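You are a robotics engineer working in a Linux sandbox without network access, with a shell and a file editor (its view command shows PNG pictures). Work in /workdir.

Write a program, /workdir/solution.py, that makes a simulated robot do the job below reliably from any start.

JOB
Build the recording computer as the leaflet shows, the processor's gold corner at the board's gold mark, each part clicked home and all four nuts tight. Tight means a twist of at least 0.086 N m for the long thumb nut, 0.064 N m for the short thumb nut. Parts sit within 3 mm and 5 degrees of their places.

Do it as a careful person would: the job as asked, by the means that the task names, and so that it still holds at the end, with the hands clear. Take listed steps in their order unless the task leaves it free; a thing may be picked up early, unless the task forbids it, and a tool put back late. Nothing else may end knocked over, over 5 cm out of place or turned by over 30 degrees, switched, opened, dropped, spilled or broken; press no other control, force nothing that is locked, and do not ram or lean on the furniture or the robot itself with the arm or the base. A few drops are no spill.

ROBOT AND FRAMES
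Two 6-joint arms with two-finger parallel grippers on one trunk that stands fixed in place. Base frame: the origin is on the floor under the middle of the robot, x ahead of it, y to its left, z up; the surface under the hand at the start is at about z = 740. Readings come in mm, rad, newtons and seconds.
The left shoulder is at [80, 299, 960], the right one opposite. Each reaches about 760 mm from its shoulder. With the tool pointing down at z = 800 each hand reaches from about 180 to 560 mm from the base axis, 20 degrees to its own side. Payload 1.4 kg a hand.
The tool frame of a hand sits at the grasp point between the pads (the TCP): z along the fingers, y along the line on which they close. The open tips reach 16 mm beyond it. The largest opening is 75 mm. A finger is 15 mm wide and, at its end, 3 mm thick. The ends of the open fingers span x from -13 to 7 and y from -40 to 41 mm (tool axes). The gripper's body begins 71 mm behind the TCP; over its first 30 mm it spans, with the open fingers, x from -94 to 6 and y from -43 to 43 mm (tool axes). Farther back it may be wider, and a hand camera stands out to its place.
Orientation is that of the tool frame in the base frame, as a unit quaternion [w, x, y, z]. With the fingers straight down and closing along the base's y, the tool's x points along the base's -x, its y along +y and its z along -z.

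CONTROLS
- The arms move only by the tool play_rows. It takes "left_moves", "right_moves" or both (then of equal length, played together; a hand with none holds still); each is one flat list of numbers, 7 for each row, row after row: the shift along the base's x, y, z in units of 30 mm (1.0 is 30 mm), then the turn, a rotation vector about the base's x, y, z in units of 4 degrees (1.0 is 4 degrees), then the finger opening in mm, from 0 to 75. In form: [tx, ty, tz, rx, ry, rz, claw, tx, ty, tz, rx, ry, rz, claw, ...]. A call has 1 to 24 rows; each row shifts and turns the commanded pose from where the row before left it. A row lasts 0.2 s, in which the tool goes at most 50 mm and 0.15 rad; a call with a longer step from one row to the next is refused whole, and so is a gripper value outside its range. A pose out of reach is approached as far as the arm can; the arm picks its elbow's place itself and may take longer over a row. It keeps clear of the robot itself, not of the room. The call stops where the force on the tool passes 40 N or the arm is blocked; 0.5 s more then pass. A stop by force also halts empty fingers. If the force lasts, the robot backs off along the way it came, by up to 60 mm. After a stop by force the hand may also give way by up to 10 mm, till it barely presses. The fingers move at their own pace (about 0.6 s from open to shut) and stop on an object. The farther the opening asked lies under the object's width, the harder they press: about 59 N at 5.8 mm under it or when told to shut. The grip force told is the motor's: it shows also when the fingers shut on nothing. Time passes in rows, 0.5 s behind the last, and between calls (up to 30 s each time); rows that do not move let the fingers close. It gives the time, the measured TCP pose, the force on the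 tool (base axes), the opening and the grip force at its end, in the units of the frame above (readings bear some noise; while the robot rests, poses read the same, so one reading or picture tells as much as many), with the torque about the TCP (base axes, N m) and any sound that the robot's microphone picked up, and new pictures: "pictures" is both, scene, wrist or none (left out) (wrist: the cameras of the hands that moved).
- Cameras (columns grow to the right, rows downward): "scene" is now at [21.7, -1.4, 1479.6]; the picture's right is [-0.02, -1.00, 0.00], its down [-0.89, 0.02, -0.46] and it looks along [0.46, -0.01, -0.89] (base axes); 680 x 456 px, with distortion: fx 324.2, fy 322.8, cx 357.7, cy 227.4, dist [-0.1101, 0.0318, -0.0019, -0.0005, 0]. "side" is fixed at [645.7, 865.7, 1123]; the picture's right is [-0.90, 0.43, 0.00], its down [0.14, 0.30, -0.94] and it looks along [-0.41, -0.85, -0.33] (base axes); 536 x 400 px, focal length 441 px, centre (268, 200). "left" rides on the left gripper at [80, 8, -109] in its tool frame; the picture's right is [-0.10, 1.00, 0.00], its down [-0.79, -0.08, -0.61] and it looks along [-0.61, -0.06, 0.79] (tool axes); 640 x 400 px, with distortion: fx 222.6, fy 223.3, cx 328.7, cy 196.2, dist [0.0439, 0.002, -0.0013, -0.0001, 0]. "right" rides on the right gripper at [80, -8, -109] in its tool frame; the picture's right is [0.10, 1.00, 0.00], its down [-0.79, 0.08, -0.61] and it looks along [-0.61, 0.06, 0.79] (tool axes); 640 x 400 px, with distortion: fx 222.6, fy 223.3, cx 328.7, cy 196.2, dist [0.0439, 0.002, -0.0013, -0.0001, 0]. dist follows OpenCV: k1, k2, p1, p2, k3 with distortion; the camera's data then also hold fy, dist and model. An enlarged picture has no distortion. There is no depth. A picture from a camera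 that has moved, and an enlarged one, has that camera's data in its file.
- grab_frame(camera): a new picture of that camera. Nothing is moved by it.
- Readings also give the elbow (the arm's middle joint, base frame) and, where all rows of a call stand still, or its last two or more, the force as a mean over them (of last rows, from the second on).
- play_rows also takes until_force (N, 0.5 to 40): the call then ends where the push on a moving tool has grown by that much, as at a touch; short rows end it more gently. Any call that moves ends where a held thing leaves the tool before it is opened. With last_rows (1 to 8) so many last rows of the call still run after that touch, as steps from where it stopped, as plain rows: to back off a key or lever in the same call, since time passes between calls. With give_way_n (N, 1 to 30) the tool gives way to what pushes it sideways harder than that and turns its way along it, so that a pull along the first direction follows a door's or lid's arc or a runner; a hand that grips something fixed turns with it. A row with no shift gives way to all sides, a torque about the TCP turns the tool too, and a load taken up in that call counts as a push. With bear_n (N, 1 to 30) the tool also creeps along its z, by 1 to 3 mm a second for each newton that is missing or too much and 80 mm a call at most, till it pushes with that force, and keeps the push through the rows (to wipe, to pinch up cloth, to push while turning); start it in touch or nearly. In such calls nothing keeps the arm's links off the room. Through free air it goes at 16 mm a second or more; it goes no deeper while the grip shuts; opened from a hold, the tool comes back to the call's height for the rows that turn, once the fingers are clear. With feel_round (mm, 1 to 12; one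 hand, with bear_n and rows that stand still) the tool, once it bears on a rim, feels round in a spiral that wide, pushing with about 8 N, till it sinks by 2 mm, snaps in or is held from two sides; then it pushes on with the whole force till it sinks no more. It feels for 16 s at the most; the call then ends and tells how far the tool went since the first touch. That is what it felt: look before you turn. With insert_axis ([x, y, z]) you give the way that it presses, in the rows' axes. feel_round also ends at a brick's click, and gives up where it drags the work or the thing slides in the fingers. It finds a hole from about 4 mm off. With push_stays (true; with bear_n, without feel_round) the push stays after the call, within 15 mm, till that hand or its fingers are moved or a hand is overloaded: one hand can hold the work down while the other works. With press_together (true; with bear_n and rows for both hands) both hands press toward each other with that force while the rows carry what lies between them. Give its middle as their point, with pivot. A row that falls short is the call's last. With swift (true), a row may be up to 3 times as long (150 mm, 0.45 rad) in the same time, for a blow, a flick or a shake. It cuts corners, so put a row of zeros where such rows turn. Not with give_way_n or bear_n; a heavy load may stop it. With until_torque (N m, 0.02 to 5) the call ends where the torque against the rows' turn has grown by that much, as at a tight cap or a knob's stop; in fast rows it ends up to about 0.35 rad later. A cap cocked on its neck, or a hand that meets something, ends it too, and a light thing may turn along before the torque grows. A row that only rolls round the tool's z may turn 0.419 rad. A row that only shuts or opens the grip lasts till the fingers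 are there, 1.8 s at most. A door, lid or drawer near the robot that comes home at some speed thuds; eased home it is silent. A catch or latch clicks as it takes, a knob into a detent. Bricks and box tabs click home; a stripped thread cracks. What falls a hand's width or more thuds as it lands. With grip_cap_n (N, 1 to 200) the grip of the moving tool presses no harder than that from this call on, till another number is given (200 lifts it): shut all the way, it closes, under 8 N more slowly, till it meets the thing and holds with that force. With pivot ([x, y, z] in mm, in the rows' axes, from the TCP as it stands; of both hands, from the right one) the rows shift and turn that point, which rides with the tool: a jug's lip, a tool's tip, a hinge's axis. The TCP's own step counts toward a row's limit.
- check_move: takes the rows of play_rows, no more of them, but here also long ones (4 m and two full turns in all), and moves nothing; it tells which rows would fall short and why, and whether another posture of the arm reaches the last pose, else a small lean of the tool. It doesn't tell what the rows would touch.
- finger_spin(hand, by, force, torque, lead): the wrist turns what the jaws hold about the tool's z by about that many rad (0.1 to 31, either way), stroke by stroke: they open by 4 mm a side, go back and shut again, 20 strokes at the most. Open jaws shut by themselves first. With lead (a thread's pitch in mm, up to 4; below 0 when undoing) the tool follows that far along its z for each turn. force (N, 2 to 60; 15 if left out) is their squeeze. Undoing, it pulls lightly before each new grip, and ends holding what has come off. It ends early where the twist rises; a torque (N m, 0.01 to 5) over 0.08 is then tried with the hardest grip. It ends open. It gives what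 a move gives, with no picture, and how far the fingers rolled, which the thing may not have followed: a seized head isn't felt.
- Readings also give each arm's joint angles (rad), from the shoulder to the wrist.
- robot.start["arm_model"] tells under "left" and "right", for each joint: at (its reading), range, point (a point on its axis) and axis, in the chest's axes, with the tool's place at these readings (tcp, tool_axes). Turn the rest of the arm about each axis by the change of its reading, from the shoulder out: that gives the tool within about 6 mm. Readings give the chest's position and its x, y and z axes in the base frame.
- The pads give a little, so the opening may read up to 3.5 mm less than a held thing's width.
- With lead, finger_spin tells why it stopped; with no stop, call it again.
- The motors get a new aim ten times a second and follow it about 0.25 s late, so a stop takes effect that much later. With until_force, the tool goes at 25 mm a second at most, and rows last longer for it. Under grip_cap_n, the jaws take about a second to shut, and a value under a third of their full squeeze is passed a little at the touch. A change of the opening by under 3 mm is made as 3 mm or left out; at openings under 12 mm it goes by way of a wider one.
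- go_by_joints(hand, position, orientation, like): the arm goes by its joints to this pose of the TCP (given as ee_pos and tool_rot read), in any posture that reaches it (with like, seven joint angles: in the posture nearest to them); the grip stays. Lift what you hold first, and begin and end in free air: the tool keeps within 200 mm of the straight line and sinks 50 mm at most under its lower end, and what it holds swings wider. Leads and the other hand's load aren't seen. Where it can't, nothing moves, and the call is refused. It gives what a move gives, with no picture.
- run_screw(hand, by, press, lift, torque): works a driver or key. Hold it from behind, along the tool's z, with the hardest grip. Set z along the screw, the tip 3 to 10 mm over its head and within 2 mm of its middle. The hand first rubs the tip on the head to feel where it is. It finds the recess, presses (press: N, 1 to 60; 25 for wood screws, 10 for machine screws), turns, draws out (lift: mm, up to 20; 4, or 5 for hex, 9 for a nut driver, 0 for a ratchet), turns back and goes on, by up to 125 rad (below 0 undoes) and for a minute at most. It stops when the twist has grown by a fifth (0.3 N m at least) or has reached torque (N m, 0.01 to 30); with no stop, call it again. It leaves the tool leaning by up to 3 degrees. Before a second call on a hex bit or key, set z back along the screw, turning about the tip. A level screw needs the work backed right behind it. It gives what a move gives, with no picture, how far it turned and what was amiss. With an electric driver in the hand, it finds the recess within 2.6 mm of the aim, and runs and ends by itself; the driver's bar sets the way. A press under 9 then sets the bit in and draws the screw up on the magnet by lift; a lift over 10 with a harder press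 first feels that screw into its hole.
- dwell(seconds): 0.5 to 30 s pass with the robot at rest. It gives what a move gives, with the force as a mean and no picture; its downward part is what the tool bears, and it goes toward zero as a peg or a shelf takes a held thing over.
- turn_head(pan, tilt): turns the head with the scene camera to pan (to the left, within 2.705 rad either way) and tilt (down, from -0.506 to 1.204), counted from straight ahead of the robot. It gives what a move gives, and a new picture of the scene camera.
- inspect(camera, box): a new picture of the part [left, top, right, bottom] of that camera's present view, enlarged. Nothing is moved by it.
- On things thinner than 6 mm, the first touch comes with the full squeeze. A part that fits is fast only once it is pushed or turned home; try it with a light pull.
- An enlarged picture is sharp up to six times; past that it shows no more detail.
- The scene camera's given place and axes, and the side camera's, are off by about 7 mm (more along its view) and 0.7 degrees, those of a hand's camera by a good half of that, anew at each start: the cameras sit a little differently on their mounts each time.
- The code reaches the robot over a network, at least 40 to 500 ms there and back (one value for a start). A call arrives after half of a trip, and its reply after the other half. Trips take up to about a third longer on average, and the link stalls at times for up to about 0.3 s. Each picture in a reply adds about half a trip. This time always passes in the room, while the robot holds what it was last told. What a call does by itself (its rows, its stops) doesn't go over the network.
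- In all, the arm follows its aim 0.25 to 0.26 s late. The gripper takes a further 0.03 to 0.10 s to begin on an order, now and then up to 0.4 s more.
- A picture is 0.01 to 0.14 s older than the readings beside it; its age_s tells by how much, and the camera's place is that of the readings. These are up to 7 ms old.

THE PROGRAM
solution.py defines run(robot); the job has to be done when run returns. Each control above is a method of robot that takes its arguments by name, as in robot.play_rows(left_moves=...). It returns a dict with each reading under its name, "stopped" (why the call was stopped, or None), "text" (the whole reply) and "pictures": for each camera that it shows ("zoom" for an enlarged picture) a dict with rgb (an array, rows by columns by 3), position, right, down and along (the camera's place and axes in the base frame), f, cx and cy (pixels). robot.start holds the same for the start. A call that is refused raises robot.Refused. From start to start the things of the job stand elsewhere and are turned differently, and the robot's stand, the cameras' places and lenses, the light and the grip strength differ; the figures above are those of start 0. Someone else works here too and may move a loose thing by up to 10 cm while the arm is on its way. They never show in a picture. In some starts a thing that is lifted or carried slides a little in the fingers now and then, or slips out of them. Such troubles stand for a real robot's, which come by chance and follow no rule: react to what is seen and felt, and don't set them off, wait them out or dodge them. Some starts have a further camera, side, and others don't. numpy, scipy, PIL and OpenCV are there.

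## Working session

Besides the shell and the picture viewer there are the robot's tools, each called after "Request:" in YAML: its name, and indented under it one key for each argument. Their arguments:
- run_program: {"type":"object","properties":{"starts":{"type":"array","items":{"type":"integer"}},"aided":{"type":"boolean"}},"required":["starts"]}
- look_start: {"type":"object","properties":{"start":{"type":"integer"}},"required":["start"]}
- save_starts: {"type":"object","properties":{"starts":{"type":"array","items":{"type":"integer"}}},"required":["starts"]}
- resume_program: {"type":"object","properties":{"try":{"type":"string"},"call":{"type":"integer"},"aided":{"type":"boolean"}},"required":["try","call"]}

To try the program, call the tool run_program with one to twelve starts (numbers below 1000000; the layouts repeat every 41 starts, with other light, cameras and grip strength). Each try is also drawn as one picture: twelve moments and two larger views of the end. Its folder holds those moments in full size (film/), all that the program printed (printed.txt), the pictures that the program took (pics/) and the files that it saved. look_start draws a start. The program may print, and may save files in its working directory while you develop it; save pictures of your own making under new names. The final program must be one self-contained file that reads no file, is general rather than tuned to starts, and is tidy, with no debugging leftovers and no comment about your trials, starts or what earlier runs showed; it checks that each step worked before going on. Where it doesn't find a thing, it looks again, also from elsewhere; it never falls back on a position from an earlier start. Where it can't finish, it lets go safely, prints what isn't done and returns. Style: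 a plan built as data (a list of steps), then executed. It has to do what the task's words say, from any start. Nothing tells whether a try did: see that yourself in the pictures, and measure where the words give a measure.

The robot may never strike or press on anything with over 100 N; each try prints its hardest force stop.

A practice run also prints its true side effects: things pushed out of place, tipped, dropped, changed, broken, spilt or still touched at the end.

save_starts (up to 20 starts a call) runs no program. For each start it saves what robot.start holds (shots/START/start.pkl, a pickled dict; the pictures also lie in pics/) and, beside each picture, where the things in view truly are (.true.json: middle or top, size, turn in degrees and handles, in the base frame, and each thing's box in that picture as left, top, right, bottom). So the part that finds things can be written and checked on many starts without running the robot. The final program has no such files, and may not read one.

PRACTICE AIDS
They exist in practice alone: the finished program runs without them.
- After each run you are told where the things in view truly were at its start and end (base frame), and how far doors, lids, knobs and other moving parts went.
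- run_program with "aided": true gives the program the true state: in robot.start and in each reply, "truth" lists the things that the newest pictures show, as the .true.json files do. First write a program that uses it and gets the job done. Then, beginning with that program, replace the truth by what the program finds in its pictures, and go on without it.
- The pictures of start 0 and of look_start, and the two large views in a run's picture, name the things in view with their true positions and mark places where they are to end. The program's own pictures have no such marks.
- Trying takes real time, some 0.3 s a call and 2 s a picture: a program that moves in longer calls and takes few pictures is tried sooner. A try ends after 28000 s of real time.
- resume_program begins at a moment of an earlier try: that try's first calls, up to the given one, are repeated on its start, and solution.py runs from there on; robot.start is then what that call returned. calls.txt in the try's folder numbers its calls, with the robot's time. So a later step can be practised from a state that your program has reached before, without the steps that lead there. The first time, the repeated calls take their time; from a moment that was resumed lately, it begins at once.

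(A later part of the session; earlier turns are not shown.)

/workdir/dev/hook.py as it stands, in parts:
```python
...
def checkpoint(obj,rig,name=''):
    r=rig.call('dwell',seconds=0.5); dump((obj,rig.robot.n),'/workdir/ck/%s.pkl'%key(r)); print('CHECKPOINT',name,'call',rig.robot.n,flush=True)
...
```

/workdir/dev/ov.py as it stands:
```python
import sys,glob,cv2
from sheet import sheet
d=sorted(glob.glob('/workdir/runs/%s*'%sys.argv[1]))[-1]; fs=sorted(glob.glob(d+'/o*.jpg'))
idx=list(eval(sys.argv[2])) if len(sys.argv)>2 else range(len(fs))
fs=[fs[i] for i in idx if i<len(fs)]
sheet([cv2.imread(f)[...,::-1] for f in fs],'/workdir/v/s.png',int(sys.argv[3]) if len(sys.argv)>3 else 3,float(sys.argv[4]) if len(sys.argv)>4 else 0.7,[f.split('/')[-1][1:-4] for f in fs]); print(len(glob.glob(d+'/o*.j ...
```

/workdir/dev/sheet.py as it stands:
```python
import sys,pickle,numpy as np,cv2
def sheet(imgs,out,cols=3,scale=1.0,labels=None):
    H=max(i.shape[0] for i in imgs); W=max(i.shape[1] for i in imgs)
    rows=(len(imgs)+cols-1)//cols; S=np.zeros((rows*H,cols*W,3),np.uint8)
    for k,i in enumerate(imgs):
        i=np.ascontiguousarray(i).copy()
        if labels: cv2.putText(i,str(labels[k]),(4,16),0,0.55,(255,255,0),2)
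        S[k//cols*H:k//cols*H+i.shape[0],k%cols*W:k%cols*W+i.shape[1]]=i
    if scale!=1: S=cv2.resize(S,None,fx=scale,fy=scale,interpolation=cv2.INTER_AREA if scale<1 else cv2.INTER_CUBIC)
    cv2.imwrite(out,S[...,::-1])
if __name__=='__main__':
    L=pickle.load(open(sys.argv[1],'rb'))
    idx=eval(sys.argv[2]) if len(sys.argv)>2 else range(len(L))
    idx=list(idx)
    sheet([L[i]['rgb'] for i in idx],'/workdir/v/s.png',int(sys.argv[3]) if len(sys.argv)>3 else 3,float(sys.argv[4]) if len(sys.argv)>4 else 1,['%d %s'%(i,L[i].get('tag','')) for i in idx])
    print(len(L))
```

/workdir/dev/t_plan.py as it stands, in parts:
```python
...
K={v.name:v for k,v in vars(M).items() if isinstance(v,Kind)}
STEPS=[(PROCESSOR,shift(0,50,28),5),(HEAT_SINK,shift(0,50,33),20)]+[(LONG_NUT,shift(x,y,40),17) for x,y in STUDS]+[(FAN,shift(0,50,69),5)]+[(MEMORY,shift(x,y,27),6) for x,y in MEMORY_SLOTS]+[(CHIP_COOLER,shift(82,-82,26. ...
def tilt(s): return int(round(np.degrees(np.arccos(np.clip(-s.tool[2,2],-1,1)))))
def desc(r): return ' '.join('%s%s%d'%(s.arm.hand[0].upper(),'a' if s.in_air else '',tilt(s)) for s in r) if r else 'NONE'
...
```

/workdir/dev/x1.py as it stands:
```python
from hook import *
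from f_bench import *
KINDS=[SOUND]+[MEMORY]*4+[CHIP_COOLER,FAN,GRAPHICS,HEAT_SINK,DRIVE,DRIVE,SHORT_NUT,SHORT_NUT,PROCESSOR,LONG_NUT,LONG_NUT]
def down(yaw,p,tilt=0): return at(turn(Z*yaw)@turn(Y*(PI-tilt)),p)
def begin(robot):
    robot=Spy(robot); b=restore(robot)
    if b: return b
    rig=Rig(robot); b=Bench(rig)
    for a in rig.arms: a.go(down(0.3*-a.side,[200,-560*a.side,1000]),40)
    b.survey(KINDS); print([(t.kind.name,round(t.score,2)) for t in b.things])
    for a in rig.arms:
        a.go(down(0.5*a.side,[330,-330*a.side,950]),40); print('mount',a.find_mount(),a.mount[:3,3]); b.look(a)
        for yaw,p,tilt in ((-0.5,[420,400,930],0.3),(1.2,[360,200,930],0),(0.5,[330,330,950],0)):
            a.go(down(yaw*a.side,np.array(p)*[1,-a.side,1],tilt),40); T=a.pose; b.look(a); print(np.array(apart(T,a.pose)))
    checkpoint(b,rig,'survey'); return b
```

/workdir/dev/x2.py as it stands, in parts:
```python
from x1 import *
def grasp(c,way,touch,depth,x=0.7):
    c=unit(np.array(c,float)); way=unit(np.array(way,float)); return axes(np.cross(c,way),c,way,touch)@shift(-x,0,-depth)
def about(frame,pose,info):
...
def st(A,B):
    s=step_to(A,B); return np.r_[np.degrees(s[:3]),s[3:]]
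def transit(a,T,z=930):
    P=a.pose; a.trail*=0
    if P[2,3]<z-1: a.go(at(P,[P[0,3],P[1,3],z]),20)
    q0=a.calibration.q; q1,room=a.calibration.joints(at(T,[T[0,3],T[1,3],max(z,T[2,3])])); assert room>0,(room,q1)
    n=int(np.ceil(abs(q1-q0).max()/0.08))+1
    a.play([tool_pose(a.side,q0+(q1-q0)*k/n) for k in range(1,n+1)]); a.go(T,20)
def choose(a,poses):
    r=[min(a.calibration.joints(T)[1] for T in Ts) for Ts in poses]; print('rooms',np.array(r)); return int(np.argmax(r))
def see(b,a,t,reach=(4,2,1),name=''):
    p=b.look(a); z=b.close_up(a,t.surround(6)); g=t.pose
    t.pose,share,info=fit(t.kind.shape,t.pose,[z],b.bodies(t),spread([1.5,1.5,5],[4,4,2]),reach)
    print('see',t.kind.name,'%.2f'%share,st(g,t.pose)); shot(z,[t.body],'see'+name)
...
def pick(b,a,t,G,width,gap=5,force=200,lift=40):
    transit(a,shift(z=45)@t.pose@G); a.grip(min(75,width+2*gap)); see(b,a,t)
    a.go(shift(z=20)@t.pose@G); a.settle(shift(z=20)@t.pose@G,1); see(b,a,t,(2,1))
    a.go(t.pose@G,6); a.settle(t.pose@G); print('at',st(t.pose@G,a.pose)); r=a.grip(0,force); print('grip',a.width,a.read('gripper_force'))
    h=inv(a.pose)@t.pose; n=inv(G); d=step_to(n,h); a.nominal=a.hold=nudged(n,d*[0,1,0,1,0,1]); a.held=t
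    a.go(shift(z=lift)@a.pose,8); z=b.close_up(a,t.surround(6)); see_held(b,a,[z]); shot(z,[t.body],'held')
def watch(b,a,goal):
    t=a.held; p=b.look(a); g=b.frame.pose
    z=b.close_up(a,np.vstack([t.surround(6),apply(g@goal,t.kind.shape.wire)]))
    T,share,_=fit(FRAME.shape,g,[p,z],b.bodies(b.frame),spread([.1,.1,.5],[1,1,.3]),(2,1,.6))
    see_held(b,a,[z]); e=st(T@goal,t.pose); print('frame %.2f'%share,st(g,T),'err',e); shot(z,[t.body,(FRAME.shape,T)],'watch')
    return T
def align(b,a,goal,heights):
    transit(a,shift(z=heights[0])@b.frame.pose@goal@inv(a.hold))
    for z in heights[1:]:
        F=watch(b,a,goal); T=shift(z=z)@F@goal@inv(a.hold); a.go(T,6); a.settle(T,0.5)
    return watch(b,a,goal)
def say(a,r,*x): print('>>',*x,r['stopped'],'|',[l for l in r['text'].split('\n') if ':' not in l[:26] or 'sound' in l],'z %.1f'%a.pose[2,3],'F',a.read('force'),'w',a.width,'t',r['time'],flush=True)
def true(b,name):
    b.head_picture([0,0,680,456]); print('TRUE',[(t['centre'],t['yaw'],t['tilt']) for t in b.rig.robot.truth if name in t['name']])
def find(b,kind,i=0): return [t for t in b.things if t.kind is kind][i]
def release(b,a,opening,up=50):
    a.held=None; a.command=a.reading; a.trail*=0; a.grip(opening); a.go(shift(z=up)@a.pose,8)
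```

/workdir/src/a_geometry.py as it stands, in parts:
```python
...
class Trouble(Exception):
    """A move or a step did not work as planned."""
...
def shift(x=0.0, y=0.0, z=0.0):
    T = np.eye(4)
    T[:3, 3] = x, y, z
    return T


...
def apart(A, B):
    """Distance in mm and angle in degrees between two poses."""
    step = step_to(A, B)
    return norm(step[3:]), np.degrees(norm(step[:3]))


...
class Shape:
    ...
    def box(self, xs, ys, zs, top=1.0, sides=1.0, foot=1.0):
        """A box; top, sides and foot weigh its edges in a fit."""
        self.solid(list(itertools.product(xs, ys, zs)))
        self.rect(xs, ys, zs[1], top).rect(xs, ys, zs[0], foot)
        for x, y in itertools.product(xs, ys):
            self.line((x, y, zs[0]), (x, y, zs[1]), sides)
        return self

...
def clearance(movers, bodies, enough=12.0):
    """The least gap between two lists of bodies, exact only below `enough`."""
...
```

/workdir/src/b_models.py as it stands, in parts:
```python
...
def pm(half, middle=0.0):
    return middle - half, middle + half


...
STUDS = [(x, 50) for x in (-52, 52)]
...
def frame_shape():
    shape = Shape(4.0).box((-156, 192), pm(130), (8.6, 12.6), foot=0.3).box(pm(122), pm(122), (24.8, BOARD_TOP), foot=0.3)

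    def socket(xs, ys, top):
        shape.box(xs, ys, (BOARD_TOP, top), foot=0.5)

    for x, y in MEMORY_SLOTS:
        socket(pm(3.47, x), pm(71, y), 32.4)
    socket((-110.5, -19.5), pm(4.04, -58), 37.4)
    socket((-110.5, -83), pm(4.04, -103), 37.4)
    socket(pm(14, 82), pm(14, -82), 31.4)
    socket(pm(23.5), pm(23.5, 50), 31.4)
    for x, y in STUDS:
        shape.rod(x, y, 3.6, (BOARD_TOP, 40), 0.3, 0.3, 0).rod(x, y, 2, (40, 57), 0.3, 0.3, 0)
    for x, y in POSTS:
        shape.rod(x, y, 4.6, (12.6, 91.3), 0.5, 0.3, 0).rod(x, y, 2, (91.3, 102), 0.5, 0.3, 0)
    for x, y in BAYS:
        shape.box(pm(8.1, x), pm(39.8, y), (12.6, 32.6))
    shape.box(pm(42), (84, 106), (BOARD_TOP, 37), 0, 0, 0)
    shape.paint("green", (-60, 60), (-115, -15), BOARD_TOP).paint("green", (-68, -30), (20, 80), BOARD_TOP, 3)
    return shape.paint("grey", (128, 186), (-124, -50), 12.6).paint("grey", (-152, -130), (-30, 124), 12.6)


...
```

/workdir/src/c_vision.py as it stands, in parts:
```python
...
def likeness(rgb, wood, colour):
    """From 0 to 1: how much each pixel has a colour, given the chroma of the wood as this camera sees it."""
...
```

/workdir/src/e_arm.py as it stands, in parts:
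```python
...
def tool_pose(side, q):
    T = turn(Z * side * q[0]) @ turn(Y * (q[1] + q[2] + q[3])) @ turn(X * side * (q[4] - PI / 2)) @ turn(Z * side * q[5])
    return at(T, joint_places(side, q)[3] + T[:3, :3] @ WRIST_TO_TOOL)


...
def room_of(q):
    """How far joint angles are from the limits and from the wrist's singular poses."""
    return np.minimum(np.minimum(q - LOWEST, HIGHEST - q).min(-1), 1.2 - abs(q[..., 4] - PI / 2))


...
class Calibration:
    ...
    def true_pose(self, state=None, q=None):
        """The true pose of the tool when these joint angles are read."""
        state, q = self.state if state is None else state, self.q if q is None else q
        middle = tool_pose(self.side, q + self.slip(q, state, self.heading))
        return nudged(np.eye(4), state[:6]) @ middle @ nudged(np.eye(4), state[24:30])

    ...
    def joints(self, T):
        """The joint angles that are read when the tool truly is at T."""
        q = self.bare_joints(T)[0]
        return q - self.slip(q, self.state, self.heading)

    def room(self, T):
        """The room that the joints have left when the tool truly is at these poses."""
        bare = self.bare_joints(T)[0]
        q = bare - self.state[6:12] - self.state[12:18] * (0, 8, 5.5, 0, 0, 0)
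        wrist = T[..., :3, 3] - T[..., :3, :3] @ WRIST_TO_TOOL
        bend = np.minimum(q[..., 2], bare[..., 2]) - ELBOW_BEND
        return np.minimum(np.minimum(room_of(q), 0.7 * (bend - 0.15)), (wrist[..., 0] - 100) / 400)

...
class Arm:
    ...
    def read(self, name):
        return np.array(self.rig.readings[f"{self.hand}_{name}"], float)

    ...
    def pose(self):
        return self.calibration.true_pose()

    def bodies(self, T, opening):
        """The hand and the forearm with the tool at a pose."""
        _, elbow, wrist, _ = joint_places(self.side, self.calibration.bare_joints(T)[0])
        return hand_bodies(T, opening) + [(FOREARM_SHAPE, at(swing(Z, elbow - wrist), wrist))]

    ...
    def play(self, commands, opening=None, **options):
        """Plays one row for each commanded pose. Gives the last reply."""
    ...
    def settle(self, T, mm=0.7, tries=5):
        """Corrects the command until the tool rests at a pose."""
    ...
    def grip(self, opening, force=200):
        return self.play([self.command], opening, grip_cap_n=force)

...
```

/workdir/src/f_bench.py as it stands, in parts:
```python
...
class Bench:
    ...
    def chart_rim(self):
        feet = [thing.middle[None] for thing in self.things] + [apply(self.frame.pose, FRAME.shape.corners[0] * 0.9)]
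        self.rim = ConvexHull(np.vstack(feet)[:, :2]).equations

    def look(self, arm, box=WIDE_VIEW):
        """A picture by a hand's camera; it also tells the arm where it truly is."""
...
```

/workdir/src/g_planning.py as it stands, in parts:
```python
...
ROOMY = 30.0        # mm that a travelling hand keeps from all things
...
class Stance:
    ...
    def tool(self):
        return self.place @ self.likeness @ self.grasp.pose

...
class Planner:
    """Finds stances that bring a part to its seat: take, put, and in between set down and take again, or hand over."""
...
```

View /workdir/v/s.png

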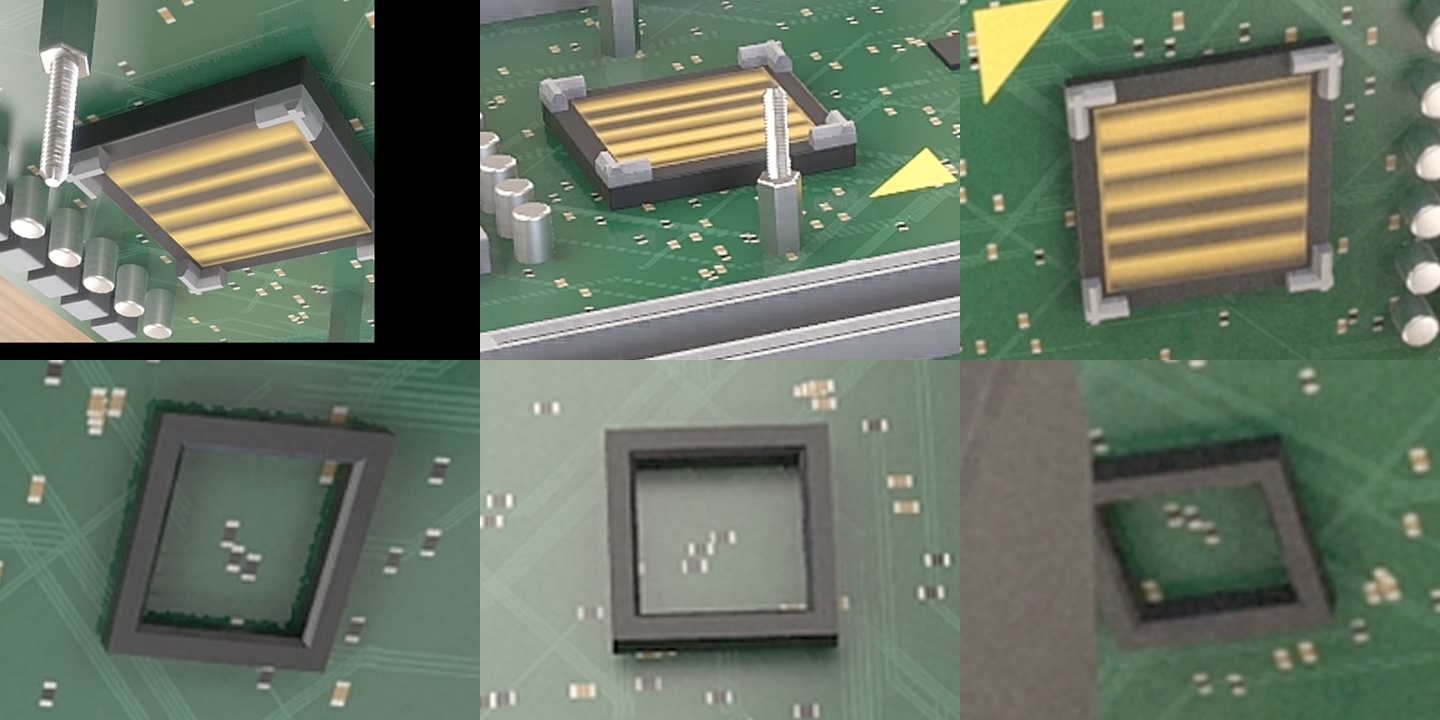

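```bash
cd /workdir; python3 - <<'E'
p='/workdir/src/b_models.py'; s=open(p).read()
s=s.replace('''    for x, y in STUDS:
        shape.rod''','''    for x, y in itertools.product((-18.5, 18.5), (31.5, 68.5)):
        shape.box(pm(5, x), pm(5, y), (31.4, 34.4), 0, 0, 0)
    for x, y in STUDS:
        shape.rod''')
open(p,'w').write(s)
E
cd dev; sed -i 's/shift(0,50,28)/shift(0,50,31.4)/; s/shift(0,50,33)/shift(0,50,37.4)/; s/shift(x,y,40)/shift(x,y,44.4)/; s/shift(0,50,69)/shift(0,50,73.5)/' t_plan.py
(timeout 550 python3 t_plan.py "[0,1,2,3,4,5,6]" > /tmp/a.txt 2>&1 &  timeout 550 python3 t_plan.py "[7,8,9,10,11,12,14]" > /tmp/b.txt 2>&1; wait); cat /tmp/a.txt /tmp/b.txt
```

```text
0 [382.  60.] -89 29s proce R15 R15 R15 R15 (3.6) | heat  R15 R15 (0.2) | long  L0 L0 (0.1) | long  R0 R0 (0.0) | fan R15 R15 (0.6) | memor L15 L15 (0.2) | memor L16 L15 (0.3) | memor L4 L0 (0.0) | memor L15 L15 (0.2) | chip  R30 R30 (0.7) | graph L1 L0 (0.0) | sound L0 L0 (0.0) | short R30 R30 (0.8) | short R30 R30 (0.8) | drive R1 R0 (4.7) | drive R0 R0 (0.0)
1 [466.  40.] -97 36s proce L45 L45 (2.9) | heat  R45 R45 (1.7) | long  L15 L15 (0.2) | long  R15 R15 (0.2) | fan R30 R30 (1.1) | memor L15 L15 (0.2) | memor L30 L30 (0.7) | memor L15 L15 (0.2) | memor L30 L30 (0.7) | chip  R45 R45 (1.7) | graph L15 La57 Ra49 R30 (8.3) 10s | sound L0 L0 (0.0) | short L30 L30 (0.8) | short NONE (inf 0/70) | drive R15 R15 (4.7) | drive R15 R15 (0.2)
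2 [312. 148.] -94 38s proce R15 R15 (0.9) | heat  R30 R30 (0.7) | long  L0 L0 (0.0) | long  L0 L0 (0.0) | fan R15 R15 (0.8) | memor L15 L15 (0.2) | memor L15 L15 (0.2) | memor L15 L15 (0.2) | memor L15 L15 (0.2) | chip  R0 R0 (0.0) | graph L1 L0 (0.0) | sound L5 La55 Ra38 Ra72 La40 L0 (9.5) 8s | short L30 L30 (0.9) | short L15 L15 (0.5) | drive R1 R0 (0.0) | drive R1 R0 (0.0)
3 [327. 134.] -4 34s proce R15 R15 (0.6) | heat  R30 R30 (0.7) | long  L0 L0 (0.0) | long  L15 L15 (0.2) | fan R30 R30 (1.0) | memor L16 L15 (0.4) | memor L15 L15 (0.3) | memor L4 L0 (0.0) | memor L3 L0 (0.0) | chip  R15 R15 (0.2) | graph L1 L0 (0.0) | sound NONE (inf 0/27) | short NONE (inf 0/48) | short ? | drive R45 R45 (1.7) | drive R60 R60 (3.0)
4 [401.  57.] 180 45s proce R0 R0 (0.3) | heat  R0 R0 (0.0) | long  R0 R0 (0.0) | long  R0 R0 (0.0) | fan R15 R15 (0.4) | memor L15 L15 (0.2) | memor L16 L15 (0.3) | memor L16 L15 (0.7) | memor L16 L15 (0.2) | chip  R15 R15 (0.2) | graph L1 La47 Ra59 Ra65 La40 L0 (9.7) 13s | sound L0 L0 (0.0) | short R45 R45 (1.7) | short L45 L45 (1.7) | drive R1 R0 (0.0) | drive R2 R0 (4.7)
5 [401. 152.] 13 33s proce R15 R15 L0 L0 (2.6) | heat  R45 R45 (1.7) | long  L0 L0 (0.0) | long  L0 L0 (0.0) | fan R45 R45 (2.1) | memor L1 L0 (0.4) | memor L4 L0 (0.5) | memor L4 L0 (0.0) | memor L4 L0 (0.0) | chip  L0 L0 (0.1) | graph NONE (inf 0/40) | sound L9 La38 Ra62 R30 (5.4) | short NONE (inf 0/66) | short R0 R0 (0.0) | drive R60 Ra31 La58 L15 (6.3) | drive R60 Ra31 La58 L15 (6.3)
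6 [403. 153.] 174 42s proce R15 R15 (0.7) | heat  L15 L15 (0.2) | long  L0 L0 (0.0) | long  ? | fan R15 R15 (0.9) | memor L15 L15 (0.2) | memor L5 L0 (0.0) | memor L5 L0 (0.0) | memor L4 L0 (0.0) | chip  R30 R30 (1.3) | graph L15 La45 Ra40 Ra86 La40 L0 (10.1) 10s | sound L1 L0 (0.0) | short L30 L30 (0.8) | short L45 L45 (1.7) | drive R15 R15 (0.2) | drive R1 R0 (4.5)
7 [451.  94.] -4 53s proce R45 R45 (2.6) | heat  R45 R45 (1.7) | long  L0 L0 (0.0) | long  L0 L0 (0.0) | fan R15 R15 L0 L0 (2.2) | memor L15 L15 (0.8) | memor L15 L15 (0.7) | memor L16 L15 (0.2) | memor L30 L30 (0.7) | chip  R30 R30 (0.7) | graph L1 L0 (0.0) | sound NONE (inf 0/30) | short NONE (inf 0/70) | short R15 R75 (3.6) 6s | drive NONE (inf 36/4) 11s | drive NONE (inf 34/2) 12s
8 [442. -33.] -87 42s proce NONE (inf 0/18) | heat  R15 R15 (0.2) | long  R15 R15 (0.3) | long  R0 R0 (0.0) | fan R15 R15 (0.4) | memor L15 L15 (0.2) | memor L45 L45 (1.7) | memor L15 L15 (0.6) | memor L45 L45 (1.7) | chip  R0 R0 (0.0) | graph L0 L0 (0.0) | sound L0 L0 (0.0) | short NONE (inf 0/76) | short R0 Ra86 La65 L30 (6.2) 6s | drive R59 Ra50 La74 L60 (7.6) 12s | drive R29 R30 (0.7)
9 [410.   6.] -1 38s proce R30 R30 (1.4) | heat  R15 R15 (0.2) | long  R0 R0 (0.0) | long  R15 R15 (0.4) | fan R15 R15 (0.4) | memor L2 L0 (0.4) | memor L15 L15 (0.8) | memor L3 L0 (0.0) | memor L15 L15 (0.2) | chip  R0 R0 (0.0) | graph L0 L0 (0.0) | sound L4 La29 Ra62 R15 (5.9) | short NONE (inf 0/66) | short R0 Ra86 La65 L30 (6.2) 8s | drive R60 R60 (2.9) | drive R59 R60 (3.3)
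10 [407.  47.] -88 39s proce R15 R15 (0.7) | heat  R30 R30 (0.7) | long  L30 L30 (0.7) | long  R0 R0 (0.0) | fan R30 R30 (1.1) | memor L15 L15 (0.2) | memor L15 L15 (0.2) | memor L5 L0 (0.0) | memor L15 L15 (0.4) | chip  R15 R15 (0.2) | graph L15 La42 Ra79 R15 (6.5) | sound L1 La51 Ra81 Ra57 La69 L0 (9.1) 11s | short R30 R30 (0.8) | short R15 R15 (0.4) | drive R0 R0 (0.0) | drive R1 R0 (0.0)
11 [339. -15.] -86 29s proce R1 R0 (0.3) | heat  R0 R0 (0.0) | long  R0 R0 (0.0) | long  R0 R0 (0.0) | fan R0 R0 (0.1) | memor L15 L15 (0.2) | memor L15 L15 (0.2) | memor L3 L0 (0.0) | memor L15 L15 (0.7) | chip  R15 R15 (0.2) | graph L0 L0 (0.0) | sound L0 L0 (0.0) | short R0 R0 (0.0) | short ? | drive R1 R0 (4.5) | drive R2 R0 (0.0)
12 [311. 100.] -99 28s proce NONE (inf 0/42) | heat  R15 R15 (0.2) | long  L0 L0 (0.0) | long  R0 R0 (0.0) | fan R15 R15 (0.4) | memor L15 L15 (0.5) | memor L16 L15 (0.3) | memor L4 L0 (0.3) | memor L1 L0 (0.0) | chip  R0 R0 (0.0) | graph L1 L0 (0.0) | sound L11 La45 Ra45 R15 (5.1) | short R30 R30 (1.0) | short ? | drive R15 R15 (0.2) | drive R1 R0 (4.7)
14 [509. 174.] -79 41s proce NONE (inf 0/14) | heat  L45 L45 (2.9) | long  L30 L30 (0.7) | long  L30 L30 (0.7) | fan R0 R0 L15 L15 (2.3) | memor L15 L15 (0.4) | memor L30 L30 (0.7) | memor L16 L15 (0.2) | memor L30 L30 (0.7) | chip  R15 R15 (0.6) | graph L46 L45 R15 Ra50 La48 L0 (7.9) 8s | sound L15 La66 Ra43 R45 (8.5) | short R14 Ra48 La78 L15 (5.1) 10s | short NONE (inf 0/52) | drive R75 Ra74 La54 L45 (6.7) | drive R74 Ra74 La54 L45 (6.7)
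```

```bash
cd /workdir; cat >> src/g_planning.py <<'E'


# ---------------------------------------------------------------- planning the way of an arm

def find_way(arm, target, obstacles):
    """Joint angles along a way to the target that keeps more clear of all things the farther it is from its ends."""
    calibration, rng = arm.calibration, np.random.default_rng(0)
    first, last = calibration.q, calibration.joints(target)

    def gap(T):
        movers = arm.bodies(T, arm.opening) + ([(arm.held.kind.shape, T @ arm.hold)] if arm.held else [])
        return min(clearance(movers, obstacles, ROOMY), 0.4 * clearance(movers, [(TABLE_TOP, np.eye(4))], ROOMY / 0.4))

    ends = [(T, gap(T)) for T in (arm.pose, target)]

    def clear(q):
        T = calibration.true_pose(q=q)
        need = min(min(0.7 * room, room) - 0.5 + 0.2 * norm(T[:3, 3] - end[:3, 3]) for end, room in ends)
        return gap(T) >= min(need, ROOMY)

    def stretch(a, b):
        count = max(1, math.ceil((abs(b - a) @ (450, 450, 350, 250, 200, 120)) / 45))
        return [a + (b - a) * k / count for k in range(1, count + 1)]

    backed = [T for end, _ in ends for mm in (40, 90, 150) for T in (shift(z=mm) @ end, end @ shift(z=-mm))]
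    nodes = [first, last] + [calibration.joints(T) for T in backed if calibration.room(T) > 0.03]
    for width in (0.15, 0.3, 0.5):
        nodes += [first + (last - first) * rng.random() + width * (rng.normal(size=6) - (0, 1, 0, 0, 0, 0)) for _ in range(30)]
        nodes[2:] = [q for q in nodes[2:] if room_of(q) > 0.03 and q[2] > 0.45 and tool_pose(arm.side, q)[0, 3] > 170 and clear(q)]
        lengths = norm((np.array(nodes)[:, None] - nodes) * (3, 3, 2, 1, 1, 0.5), axis=2) + 0.2
        good = set()
        for _ in range(60):
            total, after = dijkstra(lengths, indices=1, return_predecessors=True)
            if np.isinf(total[0]):
                break
            chain = [0]
            while chain[-1] != 1:
                chain.append(after[chain[-1]])
            for a, b in zip(chain, chain[1:]):
                if (a, b) not in good and not all(clear(q) for q in stretch(nodes[a], nodes[b])[:-1]):
                    lengths[a, b] = lengths[b, a] = np.inf
                    break
                good.add((a, b))
            else:
                return [q for a, b in zip(chain, chain[1:]) for q in stretch(nodes[a], nodes[b])]
    raise Trouble(f"there is no clear way for the {arm.hand} arm")
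E
python3 - <<'E'
p='/workdir/dev/x2.py'; s=open(p).read()
s=s.replace('from x1 import *','from x1 import *\nfrom g_planning import *\nfrom t_plan import desc,STEPS')
a=s.index('def transit'); b=s.index('def choose')
s=s[:a]+'''def transit(a,T,b):
    o=[x for x in b.rig.arms if x is not a][0]; a.trail*=0; t0=time.process_time()
    way=find_way(a,T,b.bodies(a.held)+[(TRUNK,np.eye(4))]+o.bodies(o.pose,o.opening))
    r=a.play([tool_pose(a.side,q) for q in way]); print('way',len(way),'%.1fs'%(time.process_time()-t0),r['stopped'],np.array(apart(a.pose,T)))
def park(b,a): transit(a,down(0.3*-a.side,[200,-560*a.side,1000]),b)
def route(b,t,goal,rise):
    p=Planner(b,t,b.frame.pose@goal,rise); r=p.route(); print(t.kind.name,desc(r),p.cost); return r
'''+s[b:]
s=s.replace('transit(a,shift(z=45)@t.pose@G); a.grip(min(75,width+2*gap));','a.opening=min(75,width+2*gap); transit(a,shift(z=30)@t.pose@G,b);').replace('shift(z=20)@t.pose@G','shift(z=14)@t.pose@G').replace('@goal@inv(a.hold))\n','@goal@inv(a.hold),b)\n').replace('lift=40','lift=30').replace('gap=5','gap=4')
open(p,'w').write(s)
E
cat > solution.py <<'E'
import sys; sys.path.insert(0,'/workdir/dev')
from x2 import *
def run(robot):
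    b=begin(robot); L,a=b.rig.arms; b.chart_rim()
    park(b,L)
    t=find(b,PROCESSOR); goal=shift(0,50,31.4)
    r=route(b,t,goal,5)
    for k in range(0,len(r),2):
        a=r[k].arm; pick(b,a,t,r[k].likeness@r[k].grasp.pose,40)
        if k+2<len(r):
            T=r[k+1].place@inv(a.hold); transit(a,shift(z=30)@T,b); b.look(a); a.go(shift(z=4)@T); a.settle(shift(z=4)@T)
            say(a,a.go(shift(z=-4)@T,1.5,until_force=5),'touch'); print(st(r[k+1].place,t.pose)); t.pose=r[k+1].place; release(b,a,48,30)
    checkpoint(b,b.rig,'held')
    align(b,a,goal,(30,10,5,5)); checkpoint(b,b.rig,'aligned')
    for n in (4,10,20,30):
        r=a.play([a.command]*6,bear_n=n,insert_axis=[0,0,-1]); say(a,r,n); watch(b,a,goal)
    print(r['text'])
    release(b,a,50); true(b,'proc'); see(b,a,t); print(inv(b.frame.pose)@t.pose)
E
```

```text
(no output)
```

Request:
resume_program:
  try: "011_start0"
  call: 51
  aided: true

```text
start 0: the program ran to its end; ended at 178 s after 85 calls; force stops 0; side effects: none; picture: runs/015_start0/film.png
truly, at the start (base frame, mm): open computer frame middle [380.0, 40.0, 791.0], turned -89.0 degrees; processor middle [437.0, -381.0, 769.0], turned -66.0 degrees; heat sink middle [447.0, -242.0, 760.0], turned 163.0 degrees; long thumb nut middle [221.0, -200.0, 773.0], turned 39.0 degrees; long thumb nut middle [250.0, -271.0, 773.0], turned 56.0 degrees; cooling fan middle [556.0, -251.0, 750.0], turned -92.0 degrees; memory stick middle [521.0, 365.0, 766.0], turned -94.0 degrees; memory stick middle [518.0, 331.0, 766.0], turned -94.0 degrees; memory stick middle [515.0, 299.0, 766.0], turned -94.0 degrees; memory stick middle [513.0, 267.0, 766.0], turned -94.0 degrees; chip cooler middle [613.0, -114.0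, 750.0], turned -8.0 degrees; graphics card middle [330.0, 373.0, 780.0], turned -85.0 degrees; sound card middle [270.0, 387.0, 779.0], turned -85.0 degrees; short thumb nut middle [343.0, -302.0, 748.0], turned -158.0 degrees; short thumb nut middle [322.0, -401.0, 748.0], turned -3.0 degrees; drive middle [458.0, -428.0, 795.0], turned -66.0 degrees
truly, at the end (base frame, mm): open computer frame middle [380.0, 40.0, 791.0], turned -89.0 degrees; processor middle [430.0, 61.0, 776.0], turned -90.0 degrees; heat sink middle [447.0, -242.0, 760.0], turned 163.0 degrees; long thumb nut middle [221.0, -200.0, 773.0], turned 39.0 degrees; long thumb nut middle [250.0, -271.0, 773.0], turned 56.0 degrees; cooling fan middle [556.0, -251.0, 750.0], turned -92.0 degrees; memory stick middle [521.0, 365.0, 766.0], turned -94.0 degrees; memory stick middle [518.0, 331.0, 766.0], turned -94.0 degrees; memory stick middle [515.0, 299.0, 766.0], turned -94.0 degrees; memory stick middle [513.0, 267.0, 766.0], turned -94.0 degrees; chip cooler middle [613.0, -114.0, 750.0], turned -8.0 degrees; graphics card middle [330.0, 373.0, 780.0], turned -85.0 degrees; sound card middle [270.0, 387.0, 779.0], turned -85.0 degrees; short thumb nut middle [343.0, -302.0, 748.0], turned -158.0 degrees; short thumb nut middle [322.0, -401.0, 748.0], turned -3.0 degrees; drive middle [458.0, -428.0, 795.0], turned -66.0 degrees
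 0.01  0.    0.05  0.33 -0.04] err [ 0.01  0.1  -0.33  0.64 -0.56  5.19]
held 0.81 [ 0.4   1.91 -0.15  0.08 -0.04 -0.14] sd [0.08 0.36 0.31]
frame 0.80 [ 0.03  0.01 -0.05  0.13  0.34 -0.05] err [ 0.01  0.06  0.21 -0.6   0.73  4.83]
CHECKPOINT aligned call 119
>> 4 None | ["right joints allow a turn about the tool's z of: [2.967, -1.222]"] z 793.6 F [-5.2 -5.7  4. ] w 37.8 t 162.8
held 0.81 [ 0.37  1.82 -0.12 -0.01 -0.06 -0.01] sd [0.07 0.37 0.32]
frame 0.80 [ 0.03  0.01 -0.03 -0.01  0.28 -0.23] err [ 0.2   0.1   0.2  -0.68  1.01  3.76]
>> 10 None | ["right joints allow a turn about the tool's z of: [2.967, -1.222]"] z 792.8 F [-0.4 -1.9  9. ] w 37.8 t 165.8
held 0.81 [ 0.39  1.74 -0.06 -0.03 -0.05 -0.  ] sd [0.07 0.37 0.31]
frame 0.80 [-0.01 -0.01  0.04 -0.02  0.19 -0.5 ] err [ 0.63  0.3   0.07 -0.69  1.23  3.46]
>> 20 None | ["right joints allow a turn about the tool's z of: [2.967, -1.222]"] z 791.7 F [ 2.1 -1.1 19.5] w 37.8 t 168.7
held 0.81 [ 0.34  1.31 -0.   -0.07 -0.03 -0.01] sd [0.07 0.36 0.3 ]
frame 0.80 [-0.07 -0.08 -0.05  0.16  0.27 -0.8 ] err [ 1.43  0.4  -0.   -0.57  1.66  3.12]
>> 30 None | ["right joints allow a turn about the tool's z of: [2.967, -1.222]"] z 788.9 F [-3.3 -5.7 28.9] w 37.8 t 171.5
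held 0.91 [-0.01 -3.03 -0.21  0.57  0.08 -0.96] sd [0.09 0.41 0.33]
frame 0.34 [ 0.02  0.02  0.28 -0.64  0.83  0.08] err [ 5.67  0.97 -0.14 -0.69 -0.34 -1.09]
time: 171.5
left_ee_pos: [197.7, 549.3, 1002.2]
left_tool_rot: [-0.033, -0.18, 0.983, 0.016]
left_force: [0.7, 0.6, -0.4]
left_mean force: [0.12, 0.21, -0.07]
left_wrist_torque: [0.02, 0.02, -0.01]
left_grip_width: 75.0
left_gripper_force: 0.1
left_joint angles: [-0.942, 0.208, 0.0, 1.52, 1.44, 1.639, -0.576]
left_elbow: [104.0, 360.0, 1218.0]
right_ee_pos: [427.8, 57.7, 786.7]
right_tool_rot: [-0.099, 0.704, -0.691, -0.13]
right_force: [-3.3, -5.7, 28.9]
right_mean force: [-1.59, -4.91, 26.35]
right_wrist_torque: [0.18, 0.12, 0.09]
right_grip_width: 37.8
right_gripper_force: 58.9
right_joint angles: [0.747, 1.063, 0.0, 0.977, 0.911, 1.304, -0.819]
right_elbow: [243.9, -130.1, 1088.1]
right joints allow a turn about the tool's z of: [2.967, -1.222]
chest position: [-0.3, -0.2, 959.8]
chest axes: [[1.0, 0.0, 0.0004], [0.0, 1.0, 0.0002], [-0.0004, -0.0002, 1.0]]
head pan, tilt: [0.031, 1.08]
TRUE [([430.0, 61.0, 776.0], -90.0, 5)]
see processor 0.71 [ 4.41  0.98  0.59  0.71 -0.56  4.46]
[[ 0.98 -0.02  0.18 -0.17]
 [ 0.01  1.    0.03 49.39]
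 [-0.18 -0.03  0.98 34.84]
 [ 0.    0.    0.    1.  ]]
```

```bash
cd /workdir; head -40 runs/015_start0/printed.txt; python3 dev/ov.py 015 "range(5,20)" 3 0.7
```

```text
way 14 0.1s None [1.56 0.31]
processor R30 R30 R15 R15 3.6642397422118296
way 16 0.1s None [1.54 0.42]
see processor 0.74 [ 0.    0.01 -0.15 -0.11  0.47  0.36]
see processor 0.77 [ 0.1   0.18 -0.23 -0.06 -0.12 -0.12]
at [ 0.11 -0.11 -0.14  0.36 -0.54 -0.23]
grip 38.6 58.7
held 0.81 [-0.06  0.21 -0.15 -0.67 -0.03  0.36] sd [0.19 0.44 0.26]
way 21 0.5s None [2.79 0.3 ]
>> touch stopped in row 6 (right hand): the force on the tool changed by as much as was asked; the commanded pose now lies on the row's line, as far along as the tool got | ["right joints allow a turn about the tool's z of: [3.84, -0.349]", "stopped in row 6 (right hand): the force on the tool changed by as much as was asked; the commanded pose now lies on the row's line, as far along as the tool got"] z 757.9 F [ 0.  -1.   0.9] w 38.6 t 108.6
[-0.05  0.1  -0.22 -1.66 -0.07 -0.08]
way 21 0.3s None [1.49 0.41]
see processor 0.71 [-1.24 -1.02  0.51 -1.56  0.25  0.52]
see processor 0.71 [ 0.01 -0.3  -0.03 -0.01  0.08 -0.04]
at [-0.1  -0.18 -0.38  0.36 -0.24 -0.16]
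grip 37.8 58.9
held 0.86 [ 0.07  1.01 -0.61  0.26  0.13 -0.03] sd [0.07 0.32 0.28]
CHECKPOINT held call 93
way 37 1.4s None [3.83 0.6 ]
held 0.73 [ 0.01  0.54  0.07  0.54 -0.03 -0.36] sd [0.08 0.35 0.31]
frame 0.76 [ 0.    0.04  0.    0.07  0.32 -0.09] err [ 0.43 -0.13 -1.03  3.27 -4.05 29.71]
held 0.82 [ 0.45  1.96 -0.13  0.1  -0.05 -0.19] sd [0.08 0.35 0.31]
frame 0.84 [-0.01  0.04 -0.02  0.07  0.21 -0.13] err [-1.34 -0.53 -0.18  0.29  1.56 11.25]
held 0.81 [ 0.43  1.94 -0.13  0.11 -0.05 -0.18] sd [0.08 0.35 0.3 ]
frame 0.80 [ 0.02  0.01  0.    0.05  0.33 -0.04] err [ 0.01  0.1  -0.33  0.64 -0.56  5.19]
held 0.81 [ 0.4   1.91 -0.15  0.08 -0.04 -0.14] sd [0.08 0.36 0.31]
frame 0.80 [ 0.03  0.01 -0.05  0.13  0.34 -0.05] err [ 0.01  0.06  0.21 -0.6   0.73  4.83]
CHECKPOINT aligned call 119
>> 4 None | ["right joints allow a turn about the tool's z of: [2.967, -1.222]"] z 793.6 F [-5.2 -5.7  4. ] w 37.8 t 162.8
held 0.81 [ 0.37  1.82 -0.12 -0.01 -0.06 -0.01] sd [0.07 0.37 0.32]
frame 0.80 [ 0.03  0.01 -0.03 -0.01  0.28 -0.23] err [ 0.2   0.1   0.2  -0.68  1.01  3.76]
>> 10 None | ["right joints allow a turn about the tool's z of: [2.967, -1.222]"] z 792.8 F [-0.4 -1.9  9. ] w 37.8 t 165.8
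held 0.81 [ 0.39  1.74 -0.06 -0.03 -0.05 -0.  ] sd [0.07 0.37 0.31]
frame 0.80 [-0.01 -0.01  0.04 -0.02  0.19 -0.5 ] err [ 0.63  0.3   0.07 -0.69  1.23  3.46]
>> 20 None | ["right joints allow a turn about the tool's z of: [2.967, -1.222]"] z 791.7 F [ 2.1 -1.1 19.5] w 37.8 t 168.7
held 0.81 [ 0.34  1.31 -0.   -0.07 -0.03 -0.01] sd [0.07 0.36 0.3 ]
frame 0.80 [-0.07 -0.08 -0.05  0.16  0.27 -0.8 ] err [ 1.43  0.4  -0.   -0.57  1.66  3.12]
>> 30 None | ["right joints allow a turn about the tool's z of: [2.967, -1.222]"] z 788.9 F [-3.3 -5.7 28.9] w 37.8 t 171.5
held 0.91 [-0.01 -3.03 -0.21  0.57  0.08 -0.96] sd [0.09 0.41 0.33]
frame 0.34 [ 0.02  0.02  0.28 -0.64  0.83  0.08] err [ 5.67  0.97 -0.14 -0.69 -0.34 -1.09]
15
```

View /workdir/v/s.png

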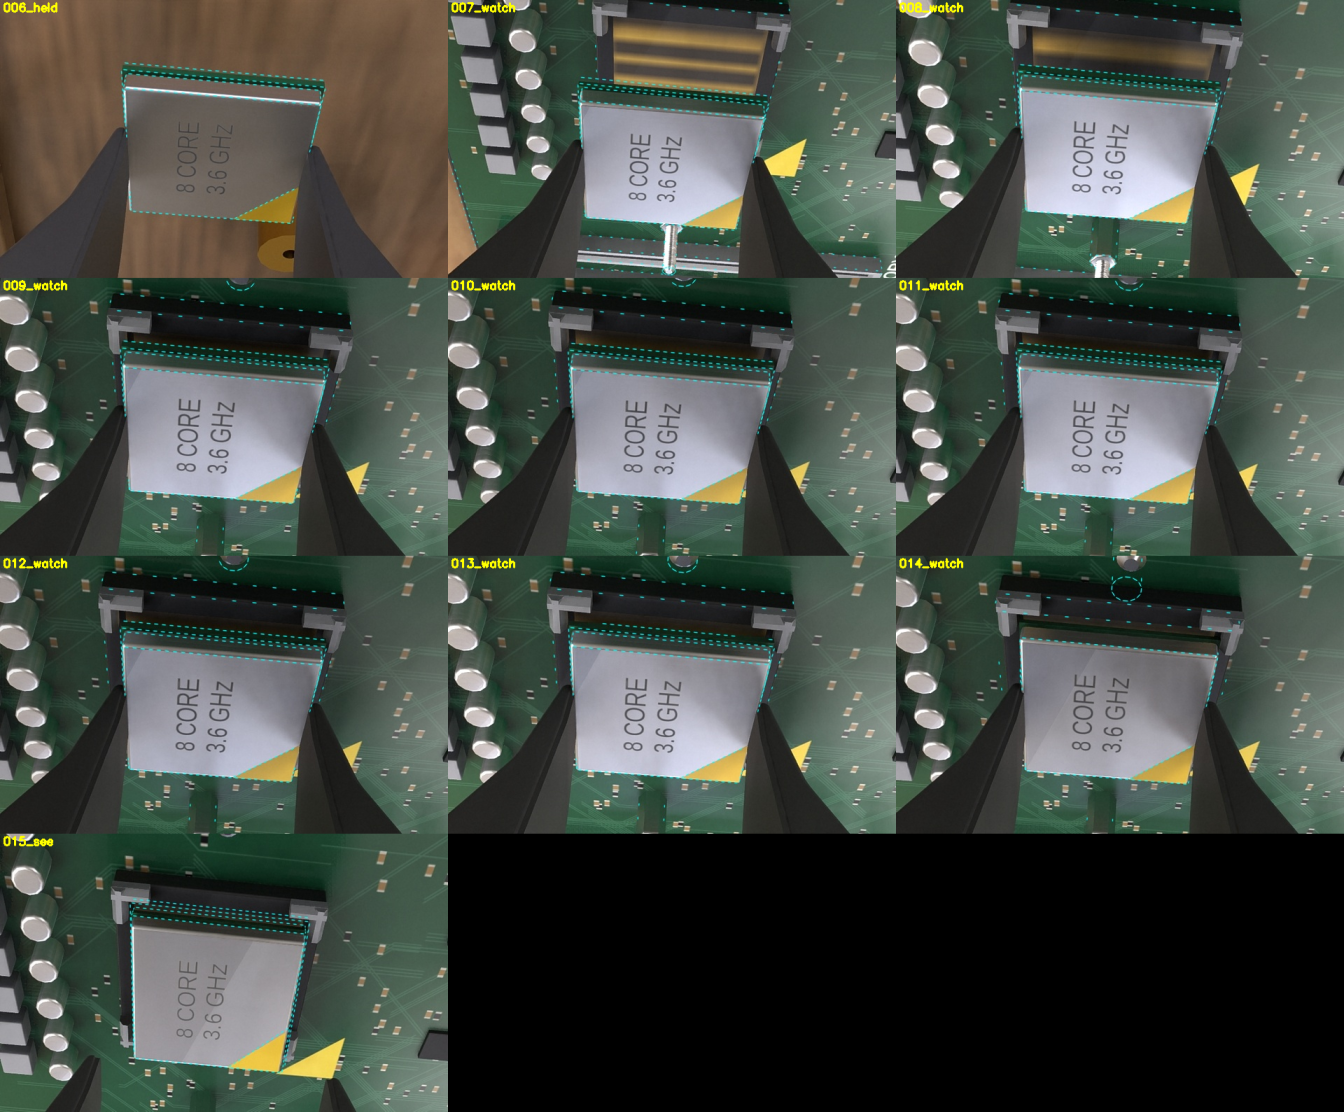

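```bash
cd /workdir; python3 - <<'E'
p='/workdir/dev/x2.py'; s=open(p).read()
s=s.replace("""print('>>',*x,r['stopped'],'|',[l for l in r['text'].split('\\n') if ':' not in l[:26] or 'sound' in l],""","""print('>>',*x,'|',[l for l in r['text'].split('\\n') if not l.startswith(('left','right','chest','head','time'))],""")
open(p,'w').write(s)
E
cat > solution.py <<'E'
import sys; sys.path.insert(0,'/workdir/dev')
from x2 import *
def run(robot):
    b=begin(robot); L,a=b.rig.arms
    t=find(b,PROCESSOR); goal=shift(0,50,31.4)
    r=a.play([a.command]*2,bear_n=12,feel_round=3,insert_axis=[0,0,-1]); say(a,r); print(r.keys()); a.command=a.reading; watch(b,a,goal)
    for n in (20,):
        r=a.play([a.command]*6,bear_n=n,insert_axis=[0,0,-1]); say(a,r,n); watch(b,a,goal)
    release(b,a,50); true(b,'proc'); see(b,a,t); print(inv(b.frame.pose)@t.pose)
E
```

```text
(no output)
```

Request:
resume_program:
  try: "015_start0"
  call: 119
  aided: true

```text
start 0: the program ran to its end; ended at 188 s after 11 calls; force stops 0; side effects: none; picture: runs/016_start0/film.png
truly, at the start (base frame, mm): open computer frame middle [380.0, 40.0, 791.0], turned -89.0 degrees; processor middle [437.0, -381.0, 769.0], turned -66.0 degrees; heat sink middle [447.0, -242.0, 760.0], turned 163.0 degrees; long thumb nut middle [221.0, -200.0, 773.0], turned 39.0 degrees; long thumb nut middle [250.0, -271.0, 773.0], turned 56.0 degrees; cooling fan middle [556.0, -251.0, 750.0], turned -92.0 degrees; memory stick middle [521.0, 365.0, 766.0], turned -94.0 degrees; memory stick middle [518.0, 331.0, 766.0], turned -94.0 degrees; memory stick middle [515.0, 299.0, 766.0], turned -94.0 degrees; memory stick middle [513.0, 267.0, 766.0], turned -94.0 degrees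; chip cooler middle [613.0, -114.0, 750.0], turned -8.0 degrees; graphics card middle [330.0, 373.0, 780.0], turned -85.0 degrees; sound card middle [270.0, 387.0, 779.0], turned -85.0 degrees; short thumb nut middle [343.0, -302.0, 748.0], turned -158.0 degrees; short thumb nut middle [322.0, -401.0, 748.0], turned -3.0 degrees; drive middle [458.0, -428.0, 795.0], turned -66.0 degrees
truly, at the end (base frame, mm): open computer frame middle [380.0, 40.0, 791.0], turned -89.0 degrees; processor middle [430.0, 59.0, 774.0], turned -90.0 degrees; heat sink middle [447.0, -242.0, 760.0], turned 163.0 degrees; long thumb nut middle [221.0, -200.0, 773.0], turned 39.0 degrees; long thumb nut middle [250.0, -271.0, 773.0], turned 56.0 degrees; cooling fan middle [556.0, -251.0, 750.0], turned -92.0 degrees; memory stick middle [521.0, 365.0, 766.0], turned -94.0 degrees; memory stick middle [518.0, 331.0, 766.0], turned -94.0 degrees; memory stick middle [515.0, 299.0, 766.0], turned -94.0 degrees; memory stick middle [513.0, 267.0, 766.0], turned -94.0 degrees; chip cooler middle [613.0, -114.0, 750.0], turned -8.0 degrees; graphics card middle [330.0, 373.0, 780.0], turned -85.0 degrees; sound card middle [270.0, 387.0, 779.0], turned -85.0 degrees; short thumb nut middle [343.0, -302.0, 748.0], turned -158.0 degrees; short thumb nut middle [322.0, -401.0, 748.0], turned -3.0 degrees; drive middle [458.0, -428.0, 795.0], turned -66.0 degrees
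>> | ['the right tool went since the first touch: [0.3, 0.0, -0.2]'] z 789.2 F [-2.9 -5.7  9.7] w 37.8 t 178.4
dict_keys(['stopped', 'text', 'time', 'left_ee_pos', 'left_tool_rot', 'left_force', 'left_mean force', 'left_wrist_torque', 'left_grip_width', 'left_gripper_force', 'left_joint angles', 'left_elbow', 'right_ee_pos', 'right_tool_rot', 'right_force', 'right_mean force', 'right_wrist_torque', 'right_grip_width', 'right_gripper_force', 'right_joint angles', 'right_elbow', "right joints allow a turn about the tool's z of", 'the right tool went since the first touch', 'chest position', 'chest axes', 'head pan, tilt', 'truth', 'pictures'])
held 0.83 [ 0.36  2.2  -0.11  0.23 -0.04 -0.35] sd [0.08 0.37 0.32]
frame 0.80 [ 0.03 -0.02  0.    0.01  0.34 -0.4 ] err [-0.94  0.36 -0.55 -0.24 -0.63  0.53]
>> 20 | [] z 788.9 F [-0.5 -3.9 18.6] w 37.8 t 181.3
held 0.83 [ 0.19  2.08 -0.21 -0.14  0.    0.18] sd [0.09 0.43 0.37]
frame 0.80 [ 0.01 -0.01 -0.02 -0.04  0.26 -0.56] err [-0.65  0.46 -0.47 -0.22 -0.13 -0.05]
TRUE [([430.0, 59.0, 774.0], -90.0, 0)]
see processor 0.76 [ 1.58  0.15 -0.23  0.1  -0.88  1.4 ]
[[ 1.    0.01  0.02  0.78]
 [-0.01  1.    0.01 49.83]
 [-0.02 -0.01  1.   32.21]
 [ 0.    0.    0.    1.  ]]
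```

```bash
cd /workdir; cat >> dev/x2.py <<'E'
def fetch(b,t,goal,rise,force=200):
    r=route(b,t,goal,rise)
    for o in b.rig.arms:
        if o is not r[0].arm and abs(o.pose[1,3])<500: park(b,o)
    for k in range(0,len(r),2):
        a=r[k].arm; pick(b,a,t,r[k].likeness@r[k].grasp.pose,r[k].grasp.width,force=force)
        if k+2<len(r):
            T=r[k+1].tool@inv(r[k].likeness@r[k].grasp.pose)@inv(a.hold); transit(a,shift(z=30)@T,b); b.look(a); a.go(shift(z=4)@T); a.settle(shift(z=4)@T)
            a.go(shift(z=-4)@T,1.5,until_force=5); t.pose=T@a.hold; release(b,a,r[k].grasp.width+8,30)
    return a,goal@r[-1].likeness@inv(r[-2].likeness),r[-1].grasp.width
def install(b,t,goal,rise,forces=(20,28),feel=3):
    a,goal,w=fetch(b,t,goal,rise)
    align(b,a,goal,(rise+30,rise+8,rise+2)); a.goal=goal; checkpoint(b,b.rig,'aligned '+t.kind.name)
    r=a.play([a.command]*2,bear_n=12,feel_round=feel,insert_axis=[0,0,-1]); say(a,r,'feel'); watch(b,a,goal)
    for n in forces:
        r=a.play([a.command]*6,bear_n=n,insert_axis=[0,0,-1]); say(a,r,n); watch(b,a,goal)
    release(b,a,w+6,40); true(b,t.kind.name.split()[-1]); t.pose=b.frame.pose@goal; see(b,a,t); print('seat err',st(goal,inv(b.frame.pose)@t.pose)); t.pose=b.frame.pose@goal; t.done=True
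    checkpoint(b,b.rig,'done '+t.kind.name)
E
cat > solution.py <<'E'
import sys; sys.path.insert(0,'/workdir/dev')
from x2 import *
def run(robot):
    b=begin(robot); L,a=b.rig.arms
    t=find(b,PROCESSOR); goal=shift(0,50,31.4)
    r=a.play([a.command]*2,bear_n=12,feel_round=3,insert_axis=[0,0,-1]); say(a,r); watch(b,a,goal)
    for n in (20,28):
        r=a.play([a.command]*6,bear_n=n,insert_axis=[0,0,-1]); say(a,r,n)
    release(b,a,50); true(b,'proc'); t.pose=b.frame.pose@goal; checkpoint(b,b.rig,'cpu')
    install(b,find(b,HEAT_SINK),shift(0,50,37.4),16)
E
```

```text
(no output)
```

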